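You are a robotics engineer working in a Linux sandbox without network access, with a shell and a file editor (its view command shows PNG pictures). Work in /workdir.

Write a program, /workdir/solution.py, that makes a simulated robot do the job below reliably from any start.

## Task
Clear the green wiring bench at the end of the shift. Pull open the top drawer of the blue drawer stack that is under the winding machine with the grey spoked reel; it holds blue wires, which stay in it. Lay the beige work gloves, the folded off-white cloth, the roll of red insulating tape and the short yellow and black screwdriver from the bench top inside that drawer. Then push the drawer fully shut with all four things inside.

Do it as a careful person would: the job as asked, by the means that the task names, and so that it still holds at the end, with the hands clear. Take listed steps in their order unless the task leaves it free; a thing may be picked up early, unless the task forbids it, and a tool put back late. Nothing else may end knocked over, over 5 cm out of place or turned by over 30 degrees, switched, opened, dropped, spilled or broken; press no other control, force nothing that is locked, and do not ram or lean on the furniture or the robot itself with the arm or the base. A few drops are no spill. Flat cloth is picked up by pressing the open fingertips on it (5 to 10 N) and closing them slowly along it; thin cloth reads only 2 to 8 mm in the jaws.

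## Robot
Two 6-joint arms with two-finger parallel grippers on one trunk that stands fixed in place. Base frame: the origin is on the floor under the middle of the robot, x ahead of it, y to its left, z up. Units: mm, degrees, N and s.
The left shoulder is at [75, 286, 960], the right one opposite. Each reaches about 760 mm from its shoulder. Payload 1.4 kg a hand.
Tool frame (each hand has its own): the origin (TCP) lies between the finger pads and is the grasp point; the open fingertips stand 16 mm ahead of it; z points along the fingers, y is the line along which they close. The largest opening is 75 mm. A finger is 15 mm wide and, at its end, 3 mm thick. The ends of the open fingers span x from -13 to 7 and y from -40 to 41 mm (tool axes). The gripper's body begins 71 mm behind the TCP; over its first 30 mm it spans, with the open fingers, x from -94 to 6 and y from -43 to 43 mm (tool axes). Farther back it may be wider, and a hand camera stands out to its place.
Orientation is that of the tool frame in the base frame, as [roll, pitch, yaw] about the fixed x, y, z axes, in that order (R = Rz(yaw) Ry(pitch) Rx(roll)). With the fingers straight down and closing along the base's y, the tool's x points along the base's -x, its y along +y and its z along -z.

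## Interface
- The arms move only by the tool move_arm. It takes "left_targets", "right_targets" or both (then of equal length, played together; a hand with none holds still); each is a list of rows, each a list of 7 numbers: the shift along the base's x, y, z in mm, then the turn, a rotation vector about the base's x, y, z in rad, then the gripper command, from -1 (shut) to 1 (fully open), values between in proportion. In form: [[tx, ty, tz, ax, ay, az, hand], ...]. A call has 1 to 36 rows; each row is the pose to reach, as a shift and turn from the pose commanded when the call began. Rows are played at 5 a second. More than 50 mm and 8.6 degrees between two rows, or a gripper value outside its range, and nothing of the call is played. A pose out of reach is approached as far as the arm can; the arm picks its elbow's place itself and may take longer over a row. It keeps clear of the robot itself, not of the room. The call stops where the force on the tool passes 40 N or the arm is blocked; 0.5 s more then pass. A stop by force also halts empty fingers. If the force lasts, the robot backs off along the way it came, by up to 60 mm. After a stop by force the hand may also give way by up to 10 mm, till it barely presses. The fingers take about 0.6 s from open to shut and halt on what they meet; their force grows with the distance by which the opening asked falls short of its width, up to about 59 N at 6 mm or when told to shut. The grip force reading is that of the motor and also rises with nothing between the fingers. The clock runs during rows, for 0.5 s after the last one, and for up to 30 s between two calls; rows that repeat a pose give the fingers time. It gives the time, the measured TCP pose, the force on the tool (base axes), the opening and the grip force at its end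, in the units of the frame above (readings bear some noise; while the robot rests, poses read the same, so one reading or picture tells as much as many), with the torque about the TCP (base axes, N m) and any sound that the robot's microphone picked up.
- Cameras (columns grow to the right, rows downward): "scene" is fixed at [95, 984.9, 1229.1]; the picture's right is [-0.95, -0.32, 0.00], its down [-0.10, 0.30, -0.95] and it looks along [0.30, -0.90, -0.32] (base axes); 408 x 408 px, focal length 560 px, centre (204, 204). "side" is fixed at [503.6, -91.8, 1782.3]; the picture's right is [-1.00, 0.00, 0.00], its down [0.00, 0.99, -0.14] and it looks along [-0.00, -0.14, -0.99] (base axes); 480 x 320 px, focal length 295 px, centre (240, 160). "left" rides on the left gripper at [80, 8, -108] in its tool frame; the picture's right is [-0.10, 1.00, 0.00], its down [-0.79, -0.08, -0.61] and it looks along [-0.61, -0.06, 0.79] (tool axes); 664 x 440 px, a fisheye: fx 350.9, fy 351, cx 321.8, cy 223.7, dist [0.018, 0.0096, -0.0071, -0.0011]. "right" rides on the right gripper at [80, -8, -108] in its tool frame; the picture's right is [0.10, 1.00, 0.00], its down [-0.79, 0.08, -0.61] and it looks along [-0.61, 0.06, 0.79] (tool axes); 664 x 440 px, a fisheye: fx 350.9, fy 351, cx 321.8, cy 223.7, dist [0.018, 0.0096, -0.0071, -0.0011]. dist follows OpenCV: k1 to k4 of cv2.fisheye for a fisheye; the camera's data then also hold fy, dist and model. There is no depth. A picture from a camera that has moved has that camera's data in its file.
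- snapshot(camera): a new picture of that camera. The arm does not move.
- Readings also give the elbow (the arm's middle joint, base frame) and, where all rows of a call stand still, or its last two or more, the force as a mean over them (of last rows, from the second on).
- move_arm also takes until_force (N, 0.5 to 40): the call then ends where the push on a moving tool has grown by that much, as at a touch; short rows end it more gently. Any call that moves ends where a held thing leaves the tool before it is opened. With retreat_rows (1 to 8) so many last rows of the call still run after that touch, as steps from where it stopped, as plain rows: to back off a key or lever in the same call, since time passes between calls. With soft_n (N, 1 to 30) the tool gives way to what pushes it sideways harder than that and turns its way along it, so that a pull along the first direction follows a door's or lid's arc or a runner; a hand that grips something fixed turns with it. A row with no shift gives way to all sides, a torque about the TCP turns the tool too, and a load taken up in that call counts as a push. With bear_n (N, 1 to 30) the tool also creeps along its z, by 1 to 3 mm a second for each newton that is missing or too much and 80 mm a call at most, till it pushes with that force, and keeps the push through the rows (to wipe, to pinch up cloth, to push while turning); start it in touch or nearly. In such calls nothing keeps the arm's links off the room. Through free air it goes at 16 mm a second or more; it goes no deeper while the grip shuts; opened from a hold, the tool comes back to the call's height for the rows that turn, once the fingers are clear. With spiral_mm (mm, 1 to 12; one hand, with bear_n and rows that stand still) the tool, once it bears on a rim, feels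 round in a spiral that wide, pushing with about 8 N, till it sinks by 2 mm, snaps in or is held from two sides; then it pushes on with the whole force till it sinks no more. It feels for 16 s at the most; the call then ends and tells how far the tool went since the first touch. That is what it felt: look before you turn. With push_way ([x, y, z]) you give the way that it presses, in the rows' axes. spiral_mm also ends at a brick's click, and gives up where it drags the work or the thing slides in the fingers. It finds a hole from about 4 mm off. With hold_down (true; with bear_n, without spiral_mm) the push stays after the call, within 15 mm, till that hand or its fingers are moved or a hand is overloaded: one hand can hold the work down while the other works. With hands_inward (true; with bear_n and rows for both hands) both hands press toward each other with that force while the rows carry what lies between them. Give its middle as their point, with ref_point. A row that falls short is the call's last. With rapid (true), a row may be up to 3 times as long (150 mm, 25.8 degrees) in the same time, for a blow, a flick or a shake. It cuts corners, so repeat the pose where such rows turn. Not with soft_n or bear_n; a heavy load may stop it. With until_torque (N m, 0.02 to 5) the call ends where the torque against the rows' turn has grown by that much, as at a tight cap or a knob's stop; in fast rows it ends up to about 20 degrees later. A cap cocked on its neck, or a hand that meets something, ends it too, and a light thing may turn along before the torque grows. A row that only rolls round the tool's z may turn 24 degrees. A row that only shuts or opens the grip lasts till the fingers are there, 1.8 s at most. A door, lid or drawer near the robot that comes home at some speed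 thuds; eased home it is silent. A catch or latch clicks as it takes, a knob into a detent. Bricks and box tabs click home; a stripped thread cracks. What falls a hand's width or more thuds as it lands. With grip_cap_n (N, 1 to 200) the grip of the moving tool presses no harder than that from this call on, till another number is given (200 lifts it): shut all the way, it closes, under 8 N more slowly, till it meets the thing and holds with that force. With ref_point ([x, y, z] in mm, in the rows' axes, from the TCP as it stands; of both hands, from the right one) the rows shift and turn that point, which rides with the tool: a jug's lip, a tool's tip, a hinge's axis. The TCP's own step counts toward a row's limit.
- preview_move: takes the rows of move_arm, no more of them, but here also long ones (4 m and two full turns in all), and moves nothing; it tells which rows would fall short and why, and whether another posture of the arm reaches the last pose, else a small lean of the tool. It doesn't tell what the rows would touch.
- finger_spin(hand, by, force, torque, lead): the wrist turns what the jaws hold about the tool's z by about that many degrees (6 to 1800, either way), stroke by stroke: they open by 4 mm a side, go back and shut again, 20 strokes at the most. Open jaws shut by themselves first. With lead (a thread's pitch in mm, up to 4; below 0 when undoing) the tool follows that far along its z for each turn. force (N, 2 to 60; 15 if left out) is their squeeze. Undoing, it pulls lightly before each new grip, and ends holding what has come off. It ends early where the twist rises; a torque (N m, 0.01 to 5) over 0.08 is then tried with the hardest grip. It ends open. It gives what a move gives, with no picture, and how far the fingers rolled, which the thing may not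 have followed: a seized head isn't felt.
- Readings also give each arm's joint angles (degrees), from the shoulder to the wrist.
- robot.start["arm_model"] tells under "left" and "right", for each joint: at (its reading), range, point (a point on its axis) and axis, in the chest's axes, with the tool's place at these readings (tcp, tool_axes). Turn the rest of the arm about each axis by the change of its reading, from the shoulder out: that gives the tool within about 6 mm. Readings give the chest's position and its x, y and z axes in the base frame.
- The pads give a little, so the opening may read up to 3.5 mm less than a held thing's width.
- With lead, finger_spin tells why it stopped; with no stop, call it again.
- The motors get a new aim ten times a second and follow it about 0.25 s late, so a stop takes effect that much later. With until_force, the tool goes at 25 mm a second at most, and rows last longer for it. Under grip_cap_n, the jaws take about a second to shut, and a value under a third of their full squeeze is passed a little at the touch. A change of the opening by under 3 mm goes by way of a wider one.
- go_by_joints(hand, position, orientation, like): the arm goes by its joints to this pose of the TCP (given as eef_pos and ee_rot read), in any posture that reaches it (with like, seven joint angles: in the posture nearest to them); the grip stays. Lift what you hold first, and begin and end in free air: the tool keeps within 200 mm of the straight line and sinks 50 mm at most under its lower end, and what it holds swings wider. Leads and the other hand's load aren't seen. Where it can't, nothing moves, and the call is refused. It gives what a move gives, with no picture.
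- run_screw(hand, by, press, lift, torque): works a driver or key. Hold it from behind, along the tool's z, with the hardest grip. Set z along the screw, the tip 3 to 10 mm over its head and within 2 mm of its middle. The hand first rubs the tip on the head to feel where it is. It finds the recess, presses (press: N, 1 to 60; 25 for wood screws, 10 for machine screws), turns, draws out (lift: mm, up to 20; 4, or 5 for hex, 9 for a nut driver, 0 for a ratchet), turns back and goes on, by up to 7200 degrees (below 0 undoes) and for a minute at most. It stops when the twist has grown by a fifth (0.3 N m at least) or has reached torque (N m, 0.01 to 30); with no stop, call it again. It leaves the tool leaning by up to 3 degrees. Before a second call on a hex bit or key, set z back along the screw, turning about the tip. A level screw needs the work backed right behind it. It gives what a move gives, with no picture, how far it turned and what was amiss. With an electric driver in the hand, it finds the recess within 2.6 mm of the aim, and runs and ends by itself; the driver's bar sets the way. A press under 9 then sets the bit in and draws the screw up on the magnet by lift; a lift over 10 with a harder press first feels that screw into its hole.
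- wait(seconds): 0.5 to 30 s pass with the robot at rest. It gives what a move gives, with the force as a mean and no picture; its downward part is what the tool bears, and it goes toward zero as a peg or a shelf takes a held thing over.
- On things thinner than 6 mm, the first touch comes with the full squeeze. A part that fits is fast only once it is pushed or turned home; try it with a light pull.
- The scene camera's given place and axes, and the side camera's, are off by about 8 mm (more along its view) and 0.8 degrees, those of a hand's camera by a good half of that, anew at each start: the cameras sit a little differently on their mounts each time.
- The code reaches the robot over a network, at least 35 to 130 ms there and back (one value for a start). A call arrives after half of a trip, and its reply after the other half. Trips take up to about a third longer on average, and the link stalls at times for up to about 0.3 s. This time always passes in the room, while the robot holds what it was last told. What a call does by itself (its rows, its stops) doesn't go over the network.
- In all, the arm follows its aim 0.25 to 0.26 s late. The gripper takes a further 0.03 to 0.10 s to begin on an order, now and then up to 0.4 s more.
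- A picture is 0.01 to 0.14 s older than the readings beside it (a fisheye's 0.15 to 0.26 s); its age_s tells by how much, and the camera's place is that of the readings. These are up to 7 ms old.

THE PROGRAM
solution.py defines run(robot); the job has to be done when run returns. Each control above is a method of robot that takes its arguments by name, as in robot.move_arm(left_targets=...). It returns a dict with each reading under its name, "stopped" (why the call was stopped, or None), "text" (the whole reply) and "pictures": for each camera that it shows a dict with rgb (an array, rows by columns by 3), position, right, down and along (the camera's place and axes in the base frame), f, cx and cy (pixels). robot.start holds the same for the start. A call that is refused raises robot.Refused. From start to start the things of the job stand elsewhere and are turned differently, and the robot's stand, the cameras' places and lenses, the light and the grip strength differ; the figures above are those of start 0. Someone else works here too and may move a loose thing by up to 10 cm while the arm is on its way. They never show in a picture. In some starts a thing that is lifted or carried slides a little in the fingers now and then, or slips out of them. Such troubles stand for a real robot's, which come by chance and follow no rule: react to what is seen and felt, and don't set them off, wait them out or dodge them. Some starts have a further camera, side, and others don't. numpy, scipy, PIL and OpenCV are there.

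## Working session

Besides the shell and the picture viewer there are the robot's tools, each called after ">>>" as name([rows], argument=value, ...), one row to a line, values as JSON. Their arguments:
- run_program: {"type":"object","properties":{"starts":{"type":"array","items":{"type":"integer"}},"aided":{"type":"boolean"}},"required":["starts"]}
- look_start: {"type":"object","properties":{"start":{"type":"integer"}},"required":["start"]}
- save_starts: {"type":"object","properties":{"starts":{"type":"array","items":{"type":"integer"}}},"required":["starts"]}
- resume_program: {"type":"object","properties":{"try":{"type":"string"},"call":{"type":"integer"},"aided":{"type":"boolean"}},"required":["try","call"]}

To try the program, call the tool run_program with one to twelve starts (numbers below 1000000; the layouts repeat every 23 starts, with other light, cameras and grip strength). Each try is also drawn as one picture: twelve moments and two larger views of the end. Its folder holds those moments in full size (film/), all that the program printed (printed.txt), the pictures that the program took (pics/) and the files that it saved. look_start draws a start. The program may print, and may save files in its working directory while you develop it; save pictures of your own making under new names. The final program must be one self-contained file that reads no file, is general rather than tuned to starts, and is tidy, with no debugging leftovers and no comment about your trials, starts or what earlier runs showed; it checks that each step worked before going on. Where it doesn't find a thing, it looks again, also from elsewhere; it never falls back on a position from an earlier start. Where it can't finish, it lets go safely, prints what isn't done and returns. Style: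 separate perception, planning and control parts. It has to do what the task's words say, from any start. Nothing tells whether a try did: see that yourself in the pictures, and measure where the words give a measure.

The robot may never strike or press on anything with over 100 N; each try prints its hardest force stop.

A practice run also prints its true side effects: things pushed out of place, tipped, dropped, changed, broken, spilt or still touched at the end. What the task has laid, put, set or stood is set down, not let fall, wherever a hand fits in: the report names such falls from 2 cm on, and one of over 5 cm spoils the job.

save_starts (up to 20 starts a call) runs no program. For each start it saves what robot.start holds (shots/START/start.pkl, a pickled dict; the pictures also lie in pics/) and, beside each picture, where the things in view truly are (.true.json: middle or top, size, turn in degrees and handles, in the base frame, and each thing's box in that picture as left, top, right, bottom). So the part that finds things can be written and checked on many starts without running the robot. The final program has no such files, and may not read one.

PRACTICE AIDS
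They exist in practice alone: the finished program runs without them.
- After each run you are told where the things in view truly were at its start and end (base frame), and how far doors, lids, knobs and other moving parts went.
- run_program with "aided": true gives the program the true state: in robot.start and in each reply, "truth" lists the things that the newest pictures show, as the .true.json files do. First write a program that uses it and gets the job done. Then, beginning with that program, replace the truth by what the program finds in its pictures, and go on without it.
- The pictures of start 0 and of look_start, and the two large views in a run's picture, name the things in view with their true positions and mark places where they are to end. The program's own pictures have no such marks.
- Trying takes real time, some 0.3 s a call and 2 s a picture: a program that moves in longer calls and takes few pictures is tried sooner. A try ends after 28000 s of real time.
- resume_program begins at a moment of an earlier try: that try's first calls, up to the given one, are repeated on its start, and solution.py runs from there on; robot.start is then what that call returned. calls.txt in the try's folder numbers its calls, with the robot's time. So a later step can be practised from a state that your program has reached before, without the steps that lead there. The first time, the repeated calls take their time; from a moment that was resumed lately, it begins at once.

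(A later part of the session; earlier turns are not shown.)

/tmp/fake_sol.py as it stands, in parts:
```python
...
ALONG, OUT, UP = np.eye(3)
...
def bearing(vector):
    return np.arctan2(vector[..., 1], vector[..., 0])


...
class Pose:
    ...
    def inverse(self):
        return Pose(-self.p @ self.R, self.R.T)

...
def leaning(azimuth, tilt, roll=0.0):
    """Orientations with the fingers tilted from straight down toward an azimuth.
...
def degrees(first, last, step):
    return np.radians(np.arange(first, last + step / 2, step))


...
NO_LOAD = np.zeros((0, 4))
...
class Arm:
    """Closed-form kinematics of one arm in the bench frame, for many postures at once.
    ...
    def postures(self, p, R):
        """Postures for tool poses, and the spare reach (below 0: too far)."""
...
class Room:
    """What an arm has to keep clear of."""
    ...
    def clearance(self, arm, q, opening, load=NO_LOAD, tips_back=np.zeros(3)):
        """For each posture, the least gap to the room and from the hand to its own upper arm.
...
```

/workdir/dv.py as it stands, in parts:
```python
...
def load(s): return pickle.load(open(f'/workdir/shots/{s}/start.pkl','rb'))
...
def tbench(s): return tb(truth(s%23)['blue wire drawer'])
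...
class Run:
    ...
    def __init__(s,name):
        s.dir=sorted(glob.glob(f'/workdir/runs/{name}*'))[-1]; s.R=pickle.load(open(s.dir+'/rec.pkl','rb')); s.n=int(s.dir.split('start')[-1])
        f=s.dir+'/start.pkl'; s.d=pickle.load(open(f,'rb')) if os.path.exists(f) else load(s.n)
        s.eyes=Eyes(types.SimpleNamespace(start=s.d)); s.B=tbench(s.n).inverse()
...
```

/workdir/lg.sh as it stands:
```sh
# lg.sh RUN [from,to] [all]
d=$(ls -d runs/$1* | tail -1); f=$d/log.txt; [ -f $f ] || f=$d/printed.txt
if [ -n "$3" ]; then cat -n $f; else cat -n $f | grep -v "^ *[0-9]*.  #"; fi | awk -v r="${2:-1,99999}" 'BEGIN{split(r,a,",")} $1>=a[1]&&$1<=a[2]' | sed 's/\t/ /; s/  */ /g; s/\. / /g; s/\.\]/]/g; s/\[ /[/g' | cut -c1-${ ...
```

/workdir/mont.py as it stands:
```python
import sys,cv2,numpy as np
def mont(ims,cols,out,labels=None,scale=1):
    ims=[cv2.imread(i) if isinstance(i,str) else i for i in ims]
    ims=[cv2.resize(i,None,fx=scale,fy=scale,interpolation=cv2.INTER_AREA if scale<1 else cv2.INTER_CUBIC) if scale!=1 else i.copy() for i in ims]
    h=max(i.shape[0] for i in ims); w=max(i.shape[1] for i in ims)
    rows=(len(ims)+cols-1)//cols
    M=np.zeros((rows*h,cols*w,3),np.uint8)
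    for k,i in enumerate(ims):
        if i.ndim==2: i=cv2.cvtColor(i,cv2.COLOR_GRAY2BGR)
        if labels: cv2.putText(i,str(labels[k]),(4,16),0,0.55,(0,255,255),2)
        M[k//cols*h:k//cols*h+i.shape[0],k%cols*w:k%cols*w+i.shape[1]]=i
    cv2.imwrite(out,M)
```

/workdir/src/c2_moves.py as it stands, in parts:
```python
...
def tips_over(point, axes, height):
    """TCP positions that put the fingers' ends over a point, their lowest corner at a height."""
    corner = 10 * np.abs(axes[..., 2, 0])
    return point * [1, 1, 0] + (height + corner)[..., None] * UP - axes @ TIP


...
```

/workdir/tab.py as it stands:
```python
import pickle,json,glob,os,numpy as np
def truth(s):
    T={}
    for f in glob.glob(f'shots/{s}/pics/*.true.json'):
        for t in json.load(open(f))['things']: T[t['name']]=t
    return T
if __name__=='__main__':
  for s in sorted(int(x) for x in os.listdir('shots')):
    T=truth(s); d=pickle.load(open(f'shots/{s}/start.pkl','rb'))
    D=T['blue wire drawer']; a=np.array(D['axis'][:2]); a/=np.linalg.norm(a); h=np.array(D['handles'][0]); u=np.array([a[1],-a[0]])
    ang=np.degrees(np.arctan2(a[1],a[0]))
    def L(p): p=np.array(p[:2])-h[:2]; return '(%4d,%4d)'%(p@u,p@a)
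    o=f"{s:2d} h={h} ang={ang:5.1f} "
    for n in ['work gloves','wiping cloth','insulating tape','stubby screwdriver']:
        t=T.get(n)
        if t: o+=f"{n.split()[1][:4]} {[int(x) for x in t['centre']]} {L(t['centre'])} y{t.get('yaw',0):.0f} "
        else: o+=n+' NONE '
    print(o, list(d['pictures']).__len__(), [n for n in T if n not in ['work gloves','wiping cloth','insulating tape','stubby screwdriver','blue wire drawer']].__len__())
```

```bash
cd /workdir && n=$(grep -n "== cloth" runs/013_start2/log.txt | sed -n 2p | cut -d: -f1); sh lg.sh 013_start2 1,$n "" 150 | grep "sight\|==\|laid\|--" | tail -22;  sh lg.sh 013_start2 $n,$((n+112)) all 160
```

```text
 2 -- open_drawer #0
 21 -- search_drawer wires #16
 26 -- search_bench gloves #19
 29 sight tape (13 -101 0) e(-1 -1 0) 
 33 sight gloves (-255 -73 3) e(2 1 3) cloth (-420 -299 -3) e(1 -0 -3) screwdriver (-502 -95 128) e(-0 -2 -5) 
 34 == gloves #24 54.9
 39 sight gloves (-265 -70 2) e(-8 4 2) 
 69 -- search_drawer gloves #52
 74 laid gloves [-93 172 -30 120] true [50.9 50.9 635 ] tilt 20 [598.0, 673.0]
 75 == cloth #55 114.9
 80 sight cloth (-419 -299 1) e(1 0 1) 
 85 sight cloth (-420 -300 1) e(1 -1 1) 
 107 -- search_drawer cloth #80
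 112 laid cloth [-44 96 30 170] true [31.1 110.3 644 ] top 698.0 open 0.22
 113 == tape #83 174.1
 114 -- drag tape #83
 119 sight tape (16 -101 0) e(2 -2 0) 
 124 sight tape (13 -101 0) e(-1 -1 0) 
 134 -- search_bench tape #98
 138 sight tape (-79 -81 0) e(-2 -3 0) 
 142 sight tape (-79 -80 0) e(-2 -2 0) 
 147 sight tape (-79 -81 0) e(-2 -2 0) 
 171 #128 234s r n1 d=[0 0 -7] p=[-100.6 110.1 695.7] F=[-3.3 1.2 1.8] o=59.8 g=22 
 172 #129 234s r n1 d=[0 0 -7] p=[-102.2 110.5 686.2] F=[-7.8 -0.6 3.2] o=59.8 g=22 
 173 #130 235s r n1 d=[0 0 -7] p=[-102.3 110.8 679.8] F=[-8.6 0.2 4.2] o=59.8 g=22 
 174 #131 236s r n1 d=[0 0 -7] p=[-102.4 110.6 673.3] F=[-5.4 0.3 2 ] o=59.8 g=22 
 175 #132 237s r n1 d=[0 0 -7] p=[-102.8 110.7 666.7] F=[-5.8 0.3 2.9] o=59.8 g=22 
 176 #133 238s r n1 d=[0 0 -7] p=[-101.6 111.2 659.8] F=[-5 0.4 2.4] o=59.8 g=21 
 177 #134 238s r n1 d=[0 0 -7] p=[-101.8 111 653 ] F=[-6.3 1 3.2] o=59.8 g=21 
 178 #135 239s r n1 d=[0 0 -7] p=[-100.3 110.3 650.1] F=[-3 -0.2 3.5] o=59.8 g=22 
 179 #136 240s r n1 d=[0 0 -7] p=[-99.4 109 645.1] F=[-5.8 0.5 5 ] o=59.8 g=22 
 180 #137 241s r n1 d=[0 0 -7] p=[-95.6 108.2 644.6] F=[-11 0.4 10.6] o=59.8 g=22 
 181 press [13.9 14.3 14.4 14.6 18.7 20.7 27.2] 12.6 [-95.3 118 615.7]
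 182 #138 241s r n1 d=[0 0 8.8] p=[-94.8 108.2 645.4] F=[1.5 -0.2 1.7] o=59.8 g=21 
 183 #139 243s r n3 d=[0 0 0] p=[-96.3 108.4 644.2] F=[2.3 0.4 0.8] o=74.8 g=0 
 184 #140 245s r n6 d=[0 0 40] p=[-101.2 109.2 672 ] F=[5.5 0.2 -3.4] o=74.8 g=0 
 185 #141 248s r n12 d=[0 0 234.2] p=[-100.6 107.9 902.9] F=[-0.8 -0.6 -1.6] o=74.8 g=0 
 186 -- search_drawer tape #141
 187 #142 250s r n7 d=[-60.4 116.9 12.9] p=[-159.1 224.7 921.5] F=[10.3 1.2 1.8] o=74.8 g=0 
 188 look 19 #143 r at [-160 226 920] fits [214 39] d [2 -2.5 -3.8] [-1.1 1.6 -1.5] sum [2 -2.5 -3.8] [-1.1 1.6 -1.5] drawn 368.7 376.8
 189 in drawer [('tape', np.float64(2752.0))] [-136 -56 56 140]
 190 laid tape [-136 -74 89 151] true [-98.3 108.2 629 ] tilt 33 [601.0, 658.0]
 191 == screwdriver #143 250.3
 192 plan_grasp 0.1 [-506 -90 817] [-25 82 123 31 6 -17]
 193 #144 252s r n2 d=[0 0 0] p=[-159.5 224.6 921 ] F=[3.3 -0 0.1] o=57.8 g=0 
 194 #145 256s r n16 d=[-371.4 -282.3 44.2] p=[-528.5 -58.3 970.6] F=[1.6 -2.5 1.6] o=57.8 g=0 
 195 look 20 #146 r at [-535 -64 976] fits [325 0] d [-1.9 -4.5 -3.4] [-6.1 -5.9 5.2] sum [-1.9 -4.5 -3.4] [-6.1 -5.9 5.2] drawn 368.7 376.8
 196 sight screwdriver (-503 -95 132) e(-1 -2 -1) 
 197 #147 259s r n7 d=[27.2 -26.5 -123.3] p=[-502.6 -84.6 850.5] F=[-0.8 0.1 2.4] o=57.8 g=0 
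 198 #148 260s r n1 d=[1.3 -0.1 -3.2] p=[-501.8 -83.8 847 ] F=[-0.3 1.1 1.6] o=57.8 g=0 
 199 look 21 #149 r at [-507 -90 850] fits [292 0] d [0.2 -0.1 -0.3] [1.4 -0.3 -2.2] sum [-1.7 -4.6 -3.7] [-4.7 -6.2 3 ] drawn 368.7 376.8
 200 sight screwdriver (-504 -94 130) e(-2 -1 -3) 
 201 #150 261s r n1 d=[-1.5 0.6 2.4] p=[-503.1 -82.5 847.1] F=[-0.4 0.8 0.5] o=57.8 g=0 
 202 #151 262s r n1 d=[-0.2 -0.6 2.3] p=[-504 -82.6 846.9] F=[1.4 -5 0.2] o=57.8 g=0 
 203 #152 263s r n1 d=[0.7 -0.6 2.5] p=[-503.4 -82.1 848.9] F=[1.2 -5.9 -1.4] o=57.8 g=0 
 204 #153 264s r n3 d=[0 0 -21] p=[-503.3 -84.3 831.4] F=[0.1 0 2.9] o=57.8 g=0 
 205 #154 265s r n1 d=[-0 0.6 -7 ] p=[-503.6 -84.2 825 ] F=[0.3 0.1 1.6] o=57.8 g=0 
 206 #155 266s r n1 d=[0.1 0.5 -7 ] p=[-504.4 -83.2 817.7] F=[-0.7 -0.3 2.5] o=57.8 g=0 
 207 #156 266s r n1 d=[0.5 0 -7 ] p=[-503.4 -83.7 813 ] F=[-0.6 1.3 4.1] o=57.8 g=0 
 208 #157 267s r n1 d=[0 0.3 -7 ] p=[-503.5 -83.7 812.7] F=[-0.6 -0.5 11.8] o=57.5 g=0 
 209 press [3 3.6 3.3 5.6 12.3] 9.0 [-508.2 -90 815.7]
 210 #158 268s r n1 d=[0 0 11] p=[-503.6 -83.6 813.2] F=[0.1 -0.7 -1.6] o=57.8 g=0 
 211 #159 271s r n5 d=[0 0 0] p=[-503.8 -83 813 ] F=[0.6 -1.4 -0.3] o=35.0 g=21 
 212 grip screwdriver 35.0
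 213 #160 273s r n6 d=[0 0 60] p=[-504.7 -79.2 866.5] F=[-0.2 0.2 -3.1] o=35.0 g=21 
 214 plan_set_down 5.3 [-60 225 627] [44 10 46 31 29 -50]
 215 #161 278s r n20 d=[444.7 304.2 10.1] p=[-59.8 221.9 882.3] F=[-7.6 0.4 -1.1] o=35.0 g=21 
 216 look 22 #162 r at [-60 223 885] fits [0 85] d [1.4 1.1 -0.3] [-0.7 1.4 2.4] sum [1.4 1.1 -0.3] [-0.7 1.4 2.4] drawn 367.8 376.8
 217 #163 278s r n1 d=[0.5 1.7 -8.1] p=[-57.1 223 878.5] F=[3.1 -1.4 0.5] o=35.0 g=21 
 218 #164 282s r n14 d=[0 0 -185] p=[-64.2 224.4 688.7] F=[-7.8 -0.9 2.7] o=35.0 g=21 
 219 #165 283s r n1 d=[0 0 -7] p=[-64.9 223.5 681.1] F=[-9.6 1.2 3.6] o=35.0 g=21 
 220 #166 284s r n1 d=[0 0 -7] p=[-63.9 224.5 673.5] F=[-4.8 0.8 2.2] o=35.0 g=22 
 221 #167 284s r n1 d=[0 0 -7] p=[-63.7 224.8 667 ] F=[-9.3 1 2.7] o=35.0 g=21 
 222 #168 285s r n1 d=[0 0 -7] p=[-62.5 225 661.8] F=[-1.1 0.6 0.1] o=35.0 g=22 
 223 #169 286s r n1 d=[0 0 -7] p=[-62.3 224.7 655.5] F=[-3 -0.7 2 ] o=35.0 g=22 
 224 #170 287s r n1 d=[0 0 -7] p=[-64 224.8 647.5] F=[-5.4 0.2 1.3] o=35.0 g=22 
 225 #171 287s r n1 d=[0 0 -7] p=[-63.3 225.1 641.5] F=[-6.1 0.3 3.4] o=35.0 g=21 
 226 #172 288s r n1 d=[0 0 -7] p=[-63.5 226.1 633.3] F=[-7.8 0 3.4] o=35.0 g=22 
 227 #173 289s r n1 d=[0 0 -7] p=[-59.9 226.1 631.3] F=[-8.4 -0.4 3.2] o=35.0 g=22 
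 228 #174 290s r n1 d=[0 0 -7] p=[-57.6 225.7 627 ] F=[-7.7 0.3 4.5] o=35.0 g=22 
 229 #175 290s r n1 d=[0 0 -7] p=[-55.7 225.4 622.1] F=[-6.3 0.2 4.8] o=35.0 g=21 
 230 #176 291s r n1 d=[0 0 -7] p=[-50.4 225.5 621.5] F=[-13.6 0.1 9 ] o=35.0 g=21 
 231 press [0.3 1.3 0.1 5.1 7.8 9.9 16.3] 11.2 [-51 226.9 623.9]
 232 #177 292s r n1 d=[0 0 7.8] p=[-49.7 226.2 622.3] F=[4.4 -0.4 0.7] o=35.0 g=22 
 233 #178 293s r n3 d=[0 0 0] p=[-52.6 226.1 620 ] F=[3 -0.3 0.4] o=51.0 g=0 
 234 #179 295s r n6 d=[0 0 40] p=[-60.4 225.7 646.4] F=[7.6 -0 -4.8] o=51.0 g=0 
 235 #180 298s r n12 d=[0 0 221.2] p=[-59.1 222.8 862 ] F=[7.2 -0.4 -1.3] o=51.0 g=0 
 236 -- search_drawer screwdriver #180
 237 #181 301s r n7 d=[-101.9 -157.8 53.8] p=[-155.4 67.1 925.7] F=[7.1 -1.1 0 ] o=51.0 g=0 
 238 #182 302s r n2 d=[0 0 0] p=[-157.7 67.1 924.4] F=[5.1 -0.7 0.8] o=75.0 g=0 
 239 look 23 #183 r at [-165 70 928] fits [138 62] d [1.5 -2.8 -3.1] [-7 3.3 4.1] sum [1.5 -2.8 -3.1] [-7 3.3 4.1] drawn 364.4 376.8
 240 in drawer [('screwdriver', np.float64(544.0))] [-88 -24 192 256]
 241 laid screwdriver [-101 -32 168 254] true [-70.7 210.7 623 ] tilt 13 [597.0, 649.0]
 242 -- shut_drawer #183
 243 plan_drawer 0.3 [14 49 721] [-11 11 60 -14 -45 -71]
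 244 plan_drawer 5.5 [-74 36 715] [44 16 81 -43 -40 -58]
 245 #184 311s r n29 d=[-561.8 -83 69 ] p=[-722.1 -17.7 1001.9] F=[0.4 0.1 1.4] o=75.0 g=0 
 246 #185 314s l n16 d=[0.9 -313 -285.7] p=[8.9 401.2 713.9] F=[1.3 2.4 0.9] o=75.0 g=0 
 247 #186 316s l n2 d=[0 0 0] p=[9.2 401.2 713.5] F=[-0 0.5 2.1] o=56.0 g=0 
 248 look 24 #187 l at [9 401 714] fits [210 218] d [0.3 -0.2 0.5] [0.2 -0.6 0.8] sum [0.3 -0.2 0.5] [0.2 -0.6 0.8] drawn 375.5 376.8
 249 #188 317s l n1 d=[1 10.2 0.4] p=[7.8 410.2 714.8] F=[-3.2 -2.5 4.4] o=56.0 g=0 
 250 #189 318s l n1 d=[2.4 1.2 -0.9] p=[11.4 412 714.2] F=[-1.6 -0.9 2.6] o=56.0 g=0 
 251 look 25 #190 l at [10 411 714] fits [231 239] d [-0 -0.1 -0.6] [-1.4 0.1 -0.6] sum [0.2 -0.3 -0.1] [-1.2 -0.5 0.1] drawn 376.4 376.8
 252 #191 320s l n5 d=[-10.2 -35.1 -15.3] p=[4.9 376.8 699 ] F=[1.5 2.1 2.2] o=56.0 g=0 
 253 #192 321s l n1 d=[-3.7 0.1 -0.1] p=[1.7 377.1 699.2] F=[-0.4 0.4 2.3] o=56.0 g=0 
 254 #193 324s l n5 d=[0 0 0] p=[1.1 377.6 697.4] F=[0.4 0.8 1.9] o=11.5 g=27 
 255 grip handle 11.5
 256 #194 330s l n26 d=[0 -336.4 0 ] p=[2.7 51.2 693.4] F=[-2.2 10.2 4.4] o=11.8 g=27 
 257 #195 331s l n3 d=[-0 -16 0] p=[2.7 35 693.4] F=[-2 9.3 4.2] o=11.8 g=27 
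 258 #196 332s l n2 d=[-0 -4 0] p=[2.5 31.4 693.4] F=[-2 9.7 3.6] o=11.8 g=27 
 259 #197 333s l n2 d=[-0 -4 0] p=[2.6 27.1 693.3] F=[-1.3 11.7 5.3] o=11.8 g=28 
 260 #198 334s l n2 d=[-0 -4 0] p=[2.5 22.9 693.3] F=[-4.9 14.4 6.6] o=11.8 g=28 
 261 #199 335s l n2 d=[-0 -4 0] p=[2.7 20 693.5] F=[-2 11.2 4.4] o=11.8 g=28 
 262 #200 336s l n2 d=[-0 -4 0] p=[2.6 15.3 693.3] F=[-3.9 12.7 5.8] o=11.8 g=28 
 263 #201 337s l n2 d=[-0 -4 0] p=[2.9 11.1 693.5] F=[-2.2 11.2 4.3] o=11.8 g=27 
 264 #202 338s l n2 d=[-0 -4 0] p=[2.7 8.4 693.5] F=[-2 11 4.6] o=11.8 g=28 
 265 #203 339s l n2 d=[-0 -4 0] p=[2.8 4.1 693.6] F=[-2.1 10.8 4.2] o=11.8 g=28 
 266 ! #204 340s l n2 d=[-0 -4 0] p=[2.9 -0.9 693.6] F=[-1.9 11.6 4.8] o=11.8 g=28 heard:thud
 267 #205 341s l n2 d=[-0 -4 0] p=[3 -2.6 693.3] F=[-4.1 16.7 6.6] o=11.8 g=28 
 268 #206 342s l n2 d=[-0 -4 0] p=[3.1 -2.9 693.1] F=[-5.3 19.4 8.2] o=11.8 g=27 
 269 #207 343s l n2 d=[-0 -4 0] p=[3.1 -3.4 693.2] F=[-3.7 20.3 7.7] o=11.8 g=27 
 270 press [10.6 11.9 11.6 10.6 12.9 16.6 20.1] 9.5 [1.9 -3.9 693.3]
 271 #208 343s l n1 d=[-0 4.8 0 ] p=[3.2 -3.1 694.2] F=[10 -5.7 -0.5] o=11.8 g=28 
 272 ! #209 345s l n3 d=[0 0 0] p=[4.1 -2.1 693.9] F=[1 -0.8 -0.5] o=56.2 g=0 left hand out of reach, approached as far as the arm can:row 1 (row 1: the arm is 
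 273 #210 346s l n4 d=[18.3 50.7 21.4] p=[13.8 34.3 710.6] F=[2.4 -3.9 -2.8] o=56.2 g=0 
 274 look 26 #211 l at [9 34 715] fits [503 194] d [-0.5 1 1 ] [-3.7 -0.1 4.3] sum [-0.3 0.7 0.9] [-4.9 -0.6 4.5] drawn -0.9 0.0
 275 #212 354s l n30 d=[-8.5 681.6 282.8] p=[13.2 714.8 1004.6] F=[3 0.7 2.6] o=56.2 g=0 
 276 The bench is cleared and the drawer is shut.
 277 clock 353.7 calls 212
```

```bash
cd /workdir && sed -i 's|d=$(ls -d runs/$1\* . tail -1)|d=runs/$1|' lg.sh && sed -i "s|glob.glob(f'/workdir/runs/{name}\*')|glob.glob(f'/workdir/runs/{name}')|" dv.py && head -3 lg.sh | cut -c1-80; n=$(grep -n "== cloth" runs/013_start2/log.txt | sed -n 2p | cut -d: -f1); sh lg.sh 013_start2 $n,$((n+100)) all 170 | sed 's/right hand out of reach, approached as far as the arm can//'
```

```text
# lg.sh RUN [from,to] [all]
d=runs/$1; f=$d/log.txt; [ -f $f ] || f=$d/printed.txt
if [ -n "$3" ]; then cat -n $f; else cat -n $f | grep -v "^ *[0-9]*.  #"; fi | a
 171 == cloth #125 231.5
 172 -- drag cloth #125
 173 plan_drag 7.3 [-429 -79 877] [4 58 97 -4 -8 81]
 174 #126 236s r n2 d=[0 0 0] p=[-49.5 246.9 939 ] F=[-1 -0.1 -0.3] o=0.0 g=17 
 175 #127 244s r n36 d=[-310.2 -376.9 -45.1] p=[-359.6 -129.2 906 ] F=[0.5 -2.2 2.5] o=0.0 g=17 
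 176 #128 245s r n4 d=[-60.7 -27.4 15.1] p=[-419.2 -155.2 920 ] F=[-0.2 6 0.6] o=0.0 g=17 
 177 look 17 #129 r at [-418 -143 933] fits [190 0] d [-3.6 0.6 1.8] [1.6 11.8 12.7] sum [-3.6 0.6 1.8] [1.6 11.8 12.7] drawn 275.8 277.7
 178 sight cloth (-426 -297 -1) e(-6 2 -1) 
 179 #130 248s r n7 d=[-7.6 -95.2 -81.1] p=[-425.2 -247.5 832.5] F=[0.3 2.4 0.7] o=0.0 g=18 
 180 #131 249s r n1 d=[-1.6 -2.9 6.4] p=[-426.8 -254.1 849.4] F=[0.3 2.6 1.7] o=0.0 g=17 
 181 ! #132 249s r n1 d=[-0.1 3.7 -10.5] p=[-427 -252.8 847.2] F=[-0.6 4.3 2.2] o=0.0 g=17 :row 1 (row 1: the arm
 182 look 18 #133 r at [-430 -250 854] fits [90 0] d [0.2 -0.2 1.4] [-4.5 -9.5 -6.2] sum [-3.4 0.4 3.2] [-2.9 2.3 6.5] drawn 275.8 277.7
 183 sight cloth (-427 -293 92) e(-7 6 2) 
 184 #134 250s r n1 d=[0.9 15.8 -2 ] p=[-426.7 -234.7 827.2] F=[1.4 -16.3 -3.3] o=0.0 g=18 
 185 #135 251s r n1 d=[0.5 -2.3 18 ] p=[-426.8 -236 842.2] F=[0.3 3.9 -0.9] o=0.0 g=18 
 186 #136 252s r n1 d=[0.6 -1 3 ] p=[-427.4 -237.1 844.9] F=[0.3 -4.8 -1.5] o=0.0 g=17 
 187 #137 253s r n3 d=[0 0 -21] p=[-427.4 -240.3 847 ] F=[-0.2 6.7 1 ] o=0.0 g=16 
 188 #138 254s r n1 d=[0.6 1.7 -7 ] p=[-427.1 -239.2 840.2] F=[0.3 2.9 1.3] o=0.0 g=17 
 189 #139 255s r n1 d=[0.4 1.1 -7 ] p=[-427.5 -238.6 837.4] F=[0.5 -4.7 1.7] o=0.0 g=16 
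 190 #140 256s r n1 d=[0.6 0.8 -7 ] p=[-426.1 -237.3 825.1] F=[0.2 3.6 2.2] o=0.0 g=17 
 191 #141 256s r n1 d=[-0 0.2 -7 ] p=[-426.9 -237.5 819.6] F=[-0.5 -8.2 -0.3] o=0.0 g=18 
 192 #142 257s r n1 d=[0.4 0.3 -7 ] p=[-425.8 -237.5 813.7] F=[-0.4 7.9 2.6] o=0.0 g=17 
 193 #143 258s r n1 d=[-0.2 0.3 -7 ] p=[-426.7 -237 806 ] F=[0.3 -0.4 1.9] o=0.0 g=17 
 194 #144 259s r n1 d=[0.3 0 -7 ] p=[-426 -238.4 802.4] F=[-0.3 10.1 3.5] o=0.0 g=17 
 195 #145 260s r n1 d=[-0.1 0.7 -7 ] p=[-425.7 -240.5 801.4] F=[0.1 6.4 3 ] o=0.0 g=17 
 196 press [27.2 21.9 23.4 24.5 23.8 27.2 33.2] 9.4 [-428.6 -238.2 807.9]
 197 #146 264s r n21 d=[0 160 0] p=[-427.9 -87.9 795.8] F=[-0.5 -5.7 -1.2] o=0.0 g=17 
 198 #147 266s r n4 d=[0 0 60] p=[-428.6 -74 836.3] F=[-0.3 -5.5 -3.9] o=0.0 g=17 
 199 -- search_bench cloth #147
 200 #148 270s r n12 d=[-137 139.6 228.2] p=[-562.4 65.2 1060.2] F=[-0.7 -1.5 -2 ] o=0.0 g=17 
 201 #149 271s r n2 d=[0 0 0] p=[-563 65.1 1062.9] F=[-0.5 -1.2 -0.7] o=74.9 g=0 
 202 look 19 #150 r at [-573 77 1073] fits [384 17] d [-4.7 2 1.2] [-10.2 12 9.9] sum [-4.7 2 1.2] [-10.2 12 9.9] drawn 273.4 277.7
 203 sight cloth (-419 -300 -1) e(1 0 -2) 
 204 -- drag cloth #150
 205 plan_drag 7.6 [-419 -82 877] [5 57 96 -3 -8 81]
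 206 #151 276s r n2 d=[0 0 0] p=[-562.8 65.6 1063.4] F=[0.8 0.2 -1.5] o=0.0 g=6 
 207 #152 279s r n12 d=[150.7 -225.6 -154.4] p=[-412.8 -157 917.2] F=[-1 8.7 0.7] o=0.0 g=7 
 208 look 20 #153 r at [-413 -145 929] fits [182 0] d [-3.5 0.5 1.8] [-0.6 12.1 12 ] sum [-3.5 0.5 1.8] [-0.6 12.1 12 ] drawn 273.4 277.7
 209 sight cloth (-415 -299 -3) e(5 1 -4) 
 210 ! #154 281s r n7 d=[0.8 -96.4 -77.5] p=[-413.1 -248.2 834 ] F=[-0.2 -4.7 -1.4] o=0.0 g=6 :row 7 (row 7: the 
 211 ! #155 282s r n1 d=[1.1 -5.2 5.7] p=[-414 -238 802.2] F=[0 -3.9 -5 ] o=0.0 g=6 :row 1 (row 1: the arm is str
 212 ! #156 283s r n3 d=[1.9 -15.4 37.5] p=[-412.5 -264.3 901.4] F=[-0.8 3.2 3.4] o=0.0 g=7 stopped in row 3 (right hand): the arm was blocked; the commanded pose is now 
 213 the right arm was stopped: stopped in row 3 (right hand): the arm was blocked; the commanded pose is now the measured one
 214 #157 285s r n3 d=[0 0 0] p=[-412.7 -259.9 883.4] F=[-0.2 3.3 2 ] o=36.1 g=0 
 215 == cloth #157 284.9
 216 -- drag cloth #157
 217 plan_drag 7.6 [-415 -81 877] [5 57 96 -3 -8 81]
 218 #158 288s r n2 d=[0 0 0] p=[-413.3 -255.6 858.1] F=[0 -0.3 -1.4] o=0.0 g=10 
 219 #159 289s r n5 d=[4.7 96 50.9] p=[-411.6 -163.8 924.9] F=[0.5 -3.2 -0.8] o=0.0 g=10 
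 220 look 21 #160 r at [-412 -128 909] fits [175 0] d [0.2 0.2 0.6] [-0.5 35.4 -16.3] sum [0.2 0.2 0.6] [-0.5 35.4 -16.3] drawn 273.4 277.7
 221 sight cloth (-416 -308 -0) e(4 -8 -1) 
 222 ! #161 292s r n7 d=[-7.8 -121.8 -56.9] p=[-412.3 -248.8 864.5] F=[0.7 -5 -3.2] o=0.0 g=10 :row 6 (row 6: the
 223 ! #162 293s r n2 d=[-7.1 -36.8 3.5] p=[-413.1 -245.8 849.7] F=[0.5 -4.9 -3 ] o=0.0 g=10 :row 1 (row 1: the a
 224 ! #163 294s r n3 d=[-6.3 -39.8 18.3] p=[-412 -262.2 922.2] F=[-0.3 4.6 0.9] o=0.0 g=10 stopped in row 2 (right hand): the arm was blocked; the commanded pose is now 
 225 the right arm was stopped: stopped in row 2 (right hand): the arm was blocked; the commanded pose is now the measured one
 226 #164 295s r n3 d=[0 0 0] p=[-411.5 -260.9 916.2] F=[-0.1 4.4 2 ] o=36.1 g=0 
 227 == cloth #164 295.4
 228 -- drag cloth #164
 229 plan_drag 8.7 [-437 -82 877] [2 57 96 -4 -6 79]
 230 #165 298s r n2 d=[0 0 0] p=[-412.1 -256.8 890.8] F=[0.1 2.1 1.2] o=0.0 g=10 
 231 #166 300s r n4 d=[1.8 96.3 18.2] p=[-411.7 -163.8 922.6] F=[-0.7 -2.1 -0.4] o=0.0 g=10 
 232 look 22 #167 r at [-412 -140 912] fits [168 0] d [-0.4 0.6 1.4] [-0.6 24 -10.8] sum [-0.4 0.6 1.4] [-0.6 24 -10.8] drawn 273.4 277.7
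 233 sight cloth (-415 -301 -2) e(5 -1 -2) 
 234 ! #168 302s r n6 d=[-1.4 -94.7 -60.1] p=[-411.9 -252.4 860.9] F=[0.2 2.5 0.7] o=0.0 g=10 :row 6 (row 6: the 
 235 ! #169 303s r n1 d=[-1.2 -6.1 1.6] p=[-411.8 -249.3 836.1] F=[-1.1 -1.2 -2.3] o=0.0 g=10 :row 1 (row 1: the 
 236 #170 304s r n2 d=[-1.3 -9.2 26.4] p=[-412.3 -260.5 878.6] F=[0.2 -3.6 -3.7] o=0.0 g=10 
 237 look 23 #171 r at [-417 -238 883] fits [56 0] d [-5.9 7 2.3] [-3.7 -1.1 15.1] sum [-6.4 7.5 3.6] [-4.3 22.9 4.3] drawn 273.4 277.7
 238 sight cloth (-403 -266 -2) e(17 34 -2) 
 239 the cloth has moved
 240 #172 306s r n3 d=[0 0 0] p=[-412.4 -262.9 886 ] F=[-0 1.3 -1.1] o=36.1 g=0 
 241 == cloth #172 305.5
 242 -- drag cloth #172
 243 plan_drag 5.0 [-424 -98 878] [3 54 86 8 -5 80]
 244 #173 308s r n2 d=[0 0 0] p=[-412.4 -264.1 901.6] F=[0.2 1.4 -0.2] o=0.0 g=8 
 245 #174 310s r n5 d=[13.4 122.3 15.4] p=[-403.6 -146.8 908 ] F=[-0.6 -2.8 -1.5] o=0.0 g=8 
 246 look 24 #175 r at [-409 -109 891] fits [136 0] d [5.3 -0 1.3] [-5.1 37.3 -16.8] sum [5.3 -0 1.3] [-5.1 37.3 -16.8] drawn 273.4 277.7
 247 sight cloth (-440 -336 -6) e(-20 -36 -6) 
 248 the cloth has moved
 249 #176 312s r n3 d=[0 0 0] p=[-405.1 -137.5 892.7] F=[-0.8 5.7 -1.5] o=36.1 g=0 
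 250 == cloth #176 312.0
 251 -- drag cloth #176
 252 plan_drag 12.9 [-439 -69 874] [3 58 107 -18 -8 95]
 253 #177 314s r n2 d=[0 0 0] p=[-404.9 -140.4 898.4] F=[-0.3 1.5 -0.4] o=0.0 g=10 
 254 #178 316s r n5 d=[-23.9 -42.9 0.6] p=[-421.6 -187.6 918 ] F=[0.3 -0.6 1.4] o=0.0 g=9 
 255 look 25 #179 r at [-421 -173 929] fits [132 0] d [-3.5 0.9 2.3] [0.7 14.9 11.5] sum [-3.5 0.9 2.3] [0.7 14.9 11.5] drawn 273.4 277.7
 256 sight cloth (-415 -295 0) e(5 5 -0) 
 257 the cloth has moved
 258 #180 318s r n3 d=[0 0 0] p=[-421.7 -187.6 917.7] F=[0.4 -0.8 1.9] o=36.1 g=0 
 259 == cloth #180 317.6
 260 -- drag cloth #180
 261 plan_drag 7.3 [-416 -77 877] [5 58 97 -4 -8 81]
 262 #181 320s r n2 d=[0 0 0] p=[-422.5 -187.6 916.4] F=[0.2 1.5 1.2] o=0.0 g=9 
 263 #182 322s r n4 d=[13.6 31.9 -7.4] p=[-413.2 -156.8 897.2] F=[1 -9 -2.1] o=0.0 g=9 
 264 look 26 #183 r at [-414 -146 911] fits [150 0] d [-3.3 0.1 1.4] [-1.1 10.8 14.1] sum [-3.3 0.1 1.4] [-1.1 10.8 14.1] drawn 273.4 277.7
 265 sight cloth (-414 -300 -2) e(6 -0 -2) 
 266 ! #184 324s r n6 d=[1.8 -96.3 -59.6] p=[-409.8 -245 841.2] F=[-0.6 3.3 1.5] o=0.0 g=10 :row 6 (row 6: the ar
 267 ! #185 325s r n1 d=[-1.6 -8.1 -3.6] p=[-411.1 -250.9 851.1] F=[0.5 2.2 3 ] o=0.0 g=10 :row 1 (row 1: the arm
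 268 ! #186 325s r n1 d=[-0.3 -2.2 -13.5] p=[-410.3 -248.9 837.4] F=[-0.8 -0.8 -0.6] o=0.0 g=9 :row 1 (row 1: the
 269 look 27 #187 r at [-414 -251 860] fits [103 0] d [-1.7 0 1.2] [-2.8 -12.4 8.4] sum [-5 0.1 2.6] [-3.8 -1.6 22.4] drawn 273.4 277.7
 270 sight cloth (-422 -300 0) e(-2 0 -0) 
 271 #188 327s r n1 d=[-8.4 8.7 -8.2] p=[-415.4 -238.3 828.4] F=[0.6 -10.9 -2.3] o=0.0 g=10 
```

```bash
cd /workdir && cat > t22.py <<'EOF'
from dv import *
d=load(2); base=tbench(2).inverse(); arm=Arm(d,'right',base)
print(arm.foot,arm.offset,arm.links,arm.centre,np.degrees(arm.limits))
room=Room(base,280,[],np.zeros((0,4)))
for y in (-246,-240):
  for tilt in (45,50,55,60,65,70,75):
    out=''
    for roll in (0,60,75,90,105,120):
        spot=np.array([-430.,y,806]); ax=leaning(bearing(spot-arm.foot),np.radians(tilt),np.radians(roll)); on=tips_over(spot,ax,spot[2])
        q,sp=arm.postures(on,ax); out+=' | %d: sp %.0f el %.0f gap %.0f'%(roll,sp,np.degrees(q[2]),room.clearance(arm,q,0,NO_LOAD,10*UP))
    print(y,tilt,out)
EOF
python t22.py; sh lg.sh 013_start2 272,330 all 170 | sed 's/right hand out of reach, approached as far as the arm can//'; grep -h -o "right hand out of reach.*" runs/013_start2/log.txt | sort | uniq -c | head -3; ls runs/013_start2
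```

```text
[-490.1  471.   960. ] 20.024984394500812 [264.  252.3  74.1] [ -44.1   -0.1 -166.3] [[-148.   173. ]
 [ -28.   178. ]
 [ -11.8  161.2]
 [ -74.2  101.8]
 [ -88.    88. ]
 [-118.   118. ]]
-246 45  | 0: sp -35 el 0 gap 16 | 60: sp -19 el 0 gap 30 | 75: sp -12 el 0 gap 29 | 90: sp -4 el 0 gap 26 | 105: sp 4 el 14 gap 24 | 120: sp 11 el 24 gap 19
-246 50  | 0: sp -16 el 0 gap 5 | 60: sp -2 el 0 gap 33 | 75: sp 5 el 15 gap 28 | 90: sp 12 el 24 gap 22 | 105: sp 19 el 31 gap 20 | 120: sp 25 el 36 gap 9
-246 55  | 0: sp 2 el 10 gap -7 | 60: sp 14 el 26 gap 27 | 75: sp 19 el 31 gap 24 | 90: sp 25 el 36 gap 18 | 105: sp 31 el 40 gap 10 | 120: sp 37 el 44 gap -1
-246 60  | 0: sp 18 el 30 gap -20 | 60: sp 27 el 37 gap 15 | 75: sp 32 el 40 gap 19 | 90: sp 37 el 43 gap 13 | 105: sp 42 el 46 gap 1 | 120: sp 46 el 49 gap -11
-246 65  | 0: sp 32 el 40 gap -34 | 60: sp 39 el 45 gap 3 | 75: sp 42 el 47 gap 10 | 90: sp 45 el 48 gap 6 | 105: sp 49 el 50 gap -9 | 120: sp 53 el 52 gap -21
-246 70  | 0: sp 43 el 47 gap -38 | 60: sp 48 el 50 gap -9 | 75: sp 49 el 51 gap 1 | 90: sp 51 el 52 gap -3 | 105: sp 54 el 53 gap -19 | 120: sp 56 el 54 gap -31
-246 75  | 0: sp 52 el 52 gap -25 | 60: sp 54 el 53 gap -21 | 75: sp 54 el 53 gap -8 | 90: sp 54 el 53 gap -12 | 105: sp 56 el 54 gap -28 | 120: sp 57 el 54 gap -28
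-240 45  | 0: sp -29 el 0 gap 17 | 60: sp -14 el 0 gap 31 | 75: sp -6 el 0 gap 29 | 90: sp 2 el 10 gap 26 | 105: sp 10 el 22 gap 24 | 120: sp 17 el 30 gap 19
-240 50  | 0: sp -10 el 0 gap 6 | 60: sp 4 el 14 gap 33 | 75: sp 10 el 23 gap 28 | 90: sp 18 el 30 gap 22 | 105: sp 25 el 35 gap 20 | 120: sp 31 el 40 gap 9
-240 55  | 0: sp 8 el 20 gap -7 | 60: sp 20 el 32 gap 27 | 75: sp 25 el 36 gap 24 | 90: sp 31 el 40 gap 18 | 105: sp 37 el 44 gap 10 | 120: sp 43 el 47 gap -1
-240 60  | 0: sp 24 el 35 gap -20 | 60: sp 33 el 41 gap 15 | 75: sp 38 el 44 gap 19 | 90: sp 43 el 47 gap 13 | 105: sp 47 el 50 gap 1 | 120: sp 52 el 52 gap -11
-240 65  | 0: sp 38 el 44 gap -34 | 60: sp 45 el 48 gap 3 | 75: sp 48 el 50 gap 10 | 90: sp 51 el 52 gap 6 | 105: sp 55 el 53 gap -9 | 120: sp 59 el 55 gap -21
-240 70  | 0: sp 49 el 50 gap -38 | 60: sp 54 el 53 gap -9 | 75: sp 55 el 54 gap 1 | 90: sp 57 el 54 gap -3 | 105: sp 60 el 56 gap -19 | 120: sp 62 el 57 gap -31
-240 75  | 0: sp 58 el 55 gap -25 | 60: sp 60 el 56 gap -21 | 75: sp 60 el 56 gap -8 | 90: sp 60 el 56 gap -12 | 105: sp 62 el 57 gap -28 | 120: sp 63 el 57 gap -28
 272 #189 328s r n1 d=[-3.4 -1.8 0.8] p=[-420.4 -238.6 824.5] F=[-0.7 11.8 -0.4] o=0.0 g=10 
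 273 #190 329s r n1 d=[1.6 -1.5 4.7] p=[-419.8 -239.4 826.5] F=[-0 0.9 0.2] o=0.0 g=10 
 274 #191 330s r n3 d=[0 0 -21] p=[-419.2 -240.8 816.3] F=[-0.7 10.8 1.8] o=0.0 g=9 
 275 #192 331s r n1 d=[0.2 0.3 -7 ] p=[-419 -242.4 817.7] F=[-0.3 1.8 1.5] o=0.0 g=10 
 276 #193 331s r n1 d=[0.1 1.1 -7 ] p=[-418.8 -241.1 808.1] F=[-0.1 3.9 1 ] o=0.0 g=10 
 277 #194 332s r n1 d=[0 0.5 -7 ] p=[-418.7 -242.2 803 ] F=[-0.8 8.6 2.3] o=0.0 g=9 
 278 #195 333s r n1 d=[-0 1 -7] p=[-418.1 -244 802 ] F=[-1.3 13.7 3.4] o=0.0 g=9 
 279 press [8.1 16.5 13.9 15.8 21.8] 7.9 [-422 -245.6 824.4]
 280 #196 338s r n21 d=[0 160 0] p=[-420 -90.1 798.7] F=[-0.1 -5.1 0.2] o=0.0 g=9 
 281 #197 339s r n4 d=[0 0 60] p=[-421 -74.7 835 ] F=[0 -1.8 -4.5] o=0.0 g=9 
 282 -- search_bench cloth #197
 283 #198 343s r n12 d=[-140 133.1 229.5] p=[-559.3 52.8 1065 ] F=[0.4 -0.6 -2.4] o=0.0 g=9 
 284 #199 344s r n2 d=[0 0 0] p=[-558.9 53.5 1065.2] F=[0.1 -0.6 -2.1] o=74.9 g=0 
 285 look 28 #200 r at [-568 66 1074] fits [361 9] d [-4.8 2 1.3] [-9.5 12.2 8.8] sum [-4.8 2 1.3] [-9.5 12.2 8.8] drawn 272.1 277.7
 286 sight cloth (-419 -158 2) e(0 0 -0) 
 287 plan_pinch 4.8 [-475 -124 820] [-1 24 29 56 6 -2]
 288 #201 350s r n22 d=[70.9 -117.9 -106.4] p=[-488.1 -59.9 971.6] F=[0.3 7.4 -2.4] o=74.9 g=0 
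 289 look 29 #202 r at [-493 -55 978] fits [284 0] d [-4.1 0.2 1.4] [-5.3 5.3 6.8] sum [-4.1 0.2 1.4] [-5.3 5.3 6.8] drawn 272.1 277.7
 290 sight cloth (-418 -157 1) e(1 1 -1) 
 291 ! #203 352s r n8 d=[19.3 -67.7 -123.1] p=[-474.9 -106 866 ] F=[-1.3 1.8 0.5] o=74.9 g=0 :row 7 (row 7: the a
 292 ! #204 353s r n2 d=[6.1 -21.6 -17.5] p=[-473.9 -110.9 852.7] F=[-1.9 -5.8 -3.1] o=74.9 g=0 :row 1 (row 1: th
 293 ! #205 354s r n1 d=[5.2 -16.7 -4.2] p=[-473.4 -128.1 884.7] F=[-0.1 0.8 0.1] o=74.9 g=0 :row 1 (row 1: the a
 294 look 30 #206 r at [-478 -127 895] fits [214 0] d [-0.8 -0.1 -0.1] [0.7 -3.7 3.4] sum [-4.9 0.2 1.2] [-4.7 1.6 10.3] drawn 272.1 277.7
 295 sight cloth (-417 -162 3) e(2 -4 1) 
 296 ! #207 355s r n2 d=[4 -3.2 -39.7] p=[-472.7 -112.2 850.9] F=[0.3 -4 -1.5] o=74.9 g=0 :row 1 (row 1: the arm 
 297 ! #208 356s r n2 d=[3.4 -19.1 -5.9] p=[-472.7 -114 851.3] F=[-0.6 -4.5 -1.7] o=74.9 g=0 :row 1 (row 1: the a
 298 ! #209 357s r n1 d=[3.4 -17.3 -6.3] p=[-472.7 -116.2 851.7] F=[-1.1 -3.7 -1.4] o=74.9 g=0 :row 1 (row 1: the
 299 #210 358s r n3 d=[0 0 -21] p=[-472.9 -121.9 850 ] F=[-0.4 5.9 -0.7] o=74.9 g=0 
 300 #211 359s r n1 d=[1.8 -4.7 -7 ] p=[-471.7 -117.9 828.4] F=[0.8 -2.2 -0.3] o=74.9 g=0 
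 301 ! #212 360s r n2 d=[1.2 -6.7 -7 ] p=[-470.2 -122.9 823.5] F=[-1 -4.3 -0.8] o=74.9 g=0 :row 2 (row 2: the arm
 302 #213 361s r n1 d=[0 0 -7] p=[-470.2 -124.7 818.8] F=[-0.9 3.5 0.1] o=74.9 g=0 
 303 #214 362s r n1 d=[-0 0.9 -7 ] p=[-470.1 -135.5 831.3] F=[-0.2 1.7 2 ] o=74.5 g=0 
 304 press [26 11.4 0 2.3 21.8] 21.8 [-474.7 -134 841.6]
 305 the fingers did not get down at the cloth
 306 == cloth #214 361.5
 307 -- drag cloth #214
 308 plan_drag 1.4 [-423 -91 882] [11 45 57 53 -2 -100]
 309 #215 366s r n2 d=[0 0 0] p=[-470.3 -128.2 818.4] F=[-0.3 3.4 0.5] o=1.9 g=27 
 310 #216 370s r n19 d=[42.8 38.9 129.2] p=[-426.5 -86.8 936.7] F=[1.2 -7.1 1.1] o=1.9 g=26 
 311 look 31 #217 r at [-431 -84 946] fits [218 21] d [-3.2 -1 1.9] [-4 2.7 9.7] sum [-3.2 -1 1.9] [-4 2.7 9.7] drawn 272.9 277.7
 312 sight NOT cloth
 313 -- search_bench cloth #217
 314 #218 375s r n10 d=[141.6 131.1 125.3] p=[-282.5 43.2 1060.8] F=[8.4 -5.3 1.4] o=1.9 g=26 
 315 #219 376s r n2 d=[0 0 0] p=[-282.1 43.7 1061.1] F=[-2.1 1.2 -1 ] o=74.9 g=0 
 316 look 32 #220 r at [-277 51 1065] fits [504 0] d [-0.1 -1.9 1 ] [4.9 7 3.6] sum [-0.1 -1.9 1 ] [4.9 7 3.6] drawn 272.9 277.7
 317 sight NOT cloth
 318 #221 380s r n10 d=[181.2 -35.4 -38.6] p=[-105.8 10.3 1033.4] F=[-7.2 5.8 -4.2] o=74.9 g=0 
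 319 look 33 #222 r at [-107 20 1038] fits [291 20] d [-2.6 -2 2 ] [-1 10.2 4.7] sum [-2.6 -2 2 ] [-1 10.2 4.7] drawn 272.6 277.7
 320 sight NOT cloth
 321 #223 384s r n12 d=[-347.8 25.6 93 ] p=[-447.7 32.4 1120.8] F=[3.1 -4.8 3.8] o=74.9 g=0 
 322 look 34 #224 r at [-440 39 1126] fits [376 0] d [-2.9 -1 1.9] [7.3 6.2 4.8] sum [-2.9 -1 1.9] [7.3 6.2 4.8] drawn 272.6 277.7
 323 sight NOT cloth
 324 #225 390s r n20 d=[137.6 -77.5 -203.8] p=[-312.1 -41.2 926.1] F=[-0.7 5.5 0.4] o=74.9 g=0 
 325 look 35 #226 r at [-315 -37 932] fits [319 0] d [-4.2 -0.8 2.1] [-3 4.6 6 ] sum [-4.2 -0.8 2.1] [-3 4.6 6 ] drawn 272.6 277.7
 326 sight NOT cloth
 327 #227 396s r n20 d=[-183.4 -45.6 153.7] p=[-495.1 -89.5 1065.6] F=[-0.5 -3.4 -0.1] o=74.9 g=0 
 328 look 36 #228 r at [-499 -77 1072] fits [220 0] d [-4.7 1.1 1.9] [-4.3 12 6.2] sum [-4.7 1.1 1.9] [-4.3 12 6.2] drawn 272.6 277.7
 329 sight NOT cloth
 330 #229 401s r n19 d=[-206.7 500.2 -72.2] p=[-705.7 410.2 1001.6] F=[-1.6 -1.5 1.4] o=74.9 g=0 
      5 right hand out of reach, approached as far as the arm can:row 1 (row 1: the arm can't take that pose from this posture
      1 right hand out of reach, approached as far as the arm can:row 1 (row 1: the arm is stretched; short by 10.0 mm and 2.0
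      1 right hand out of reach, approached as far as the arm can:row 1 (row 1: the arm is stretched; short by 13.0 mm and 1.0
calls.txt
film
film.png
log.txt
pics
printed.txt
rec.pkl
solution.py
start.pkl
```

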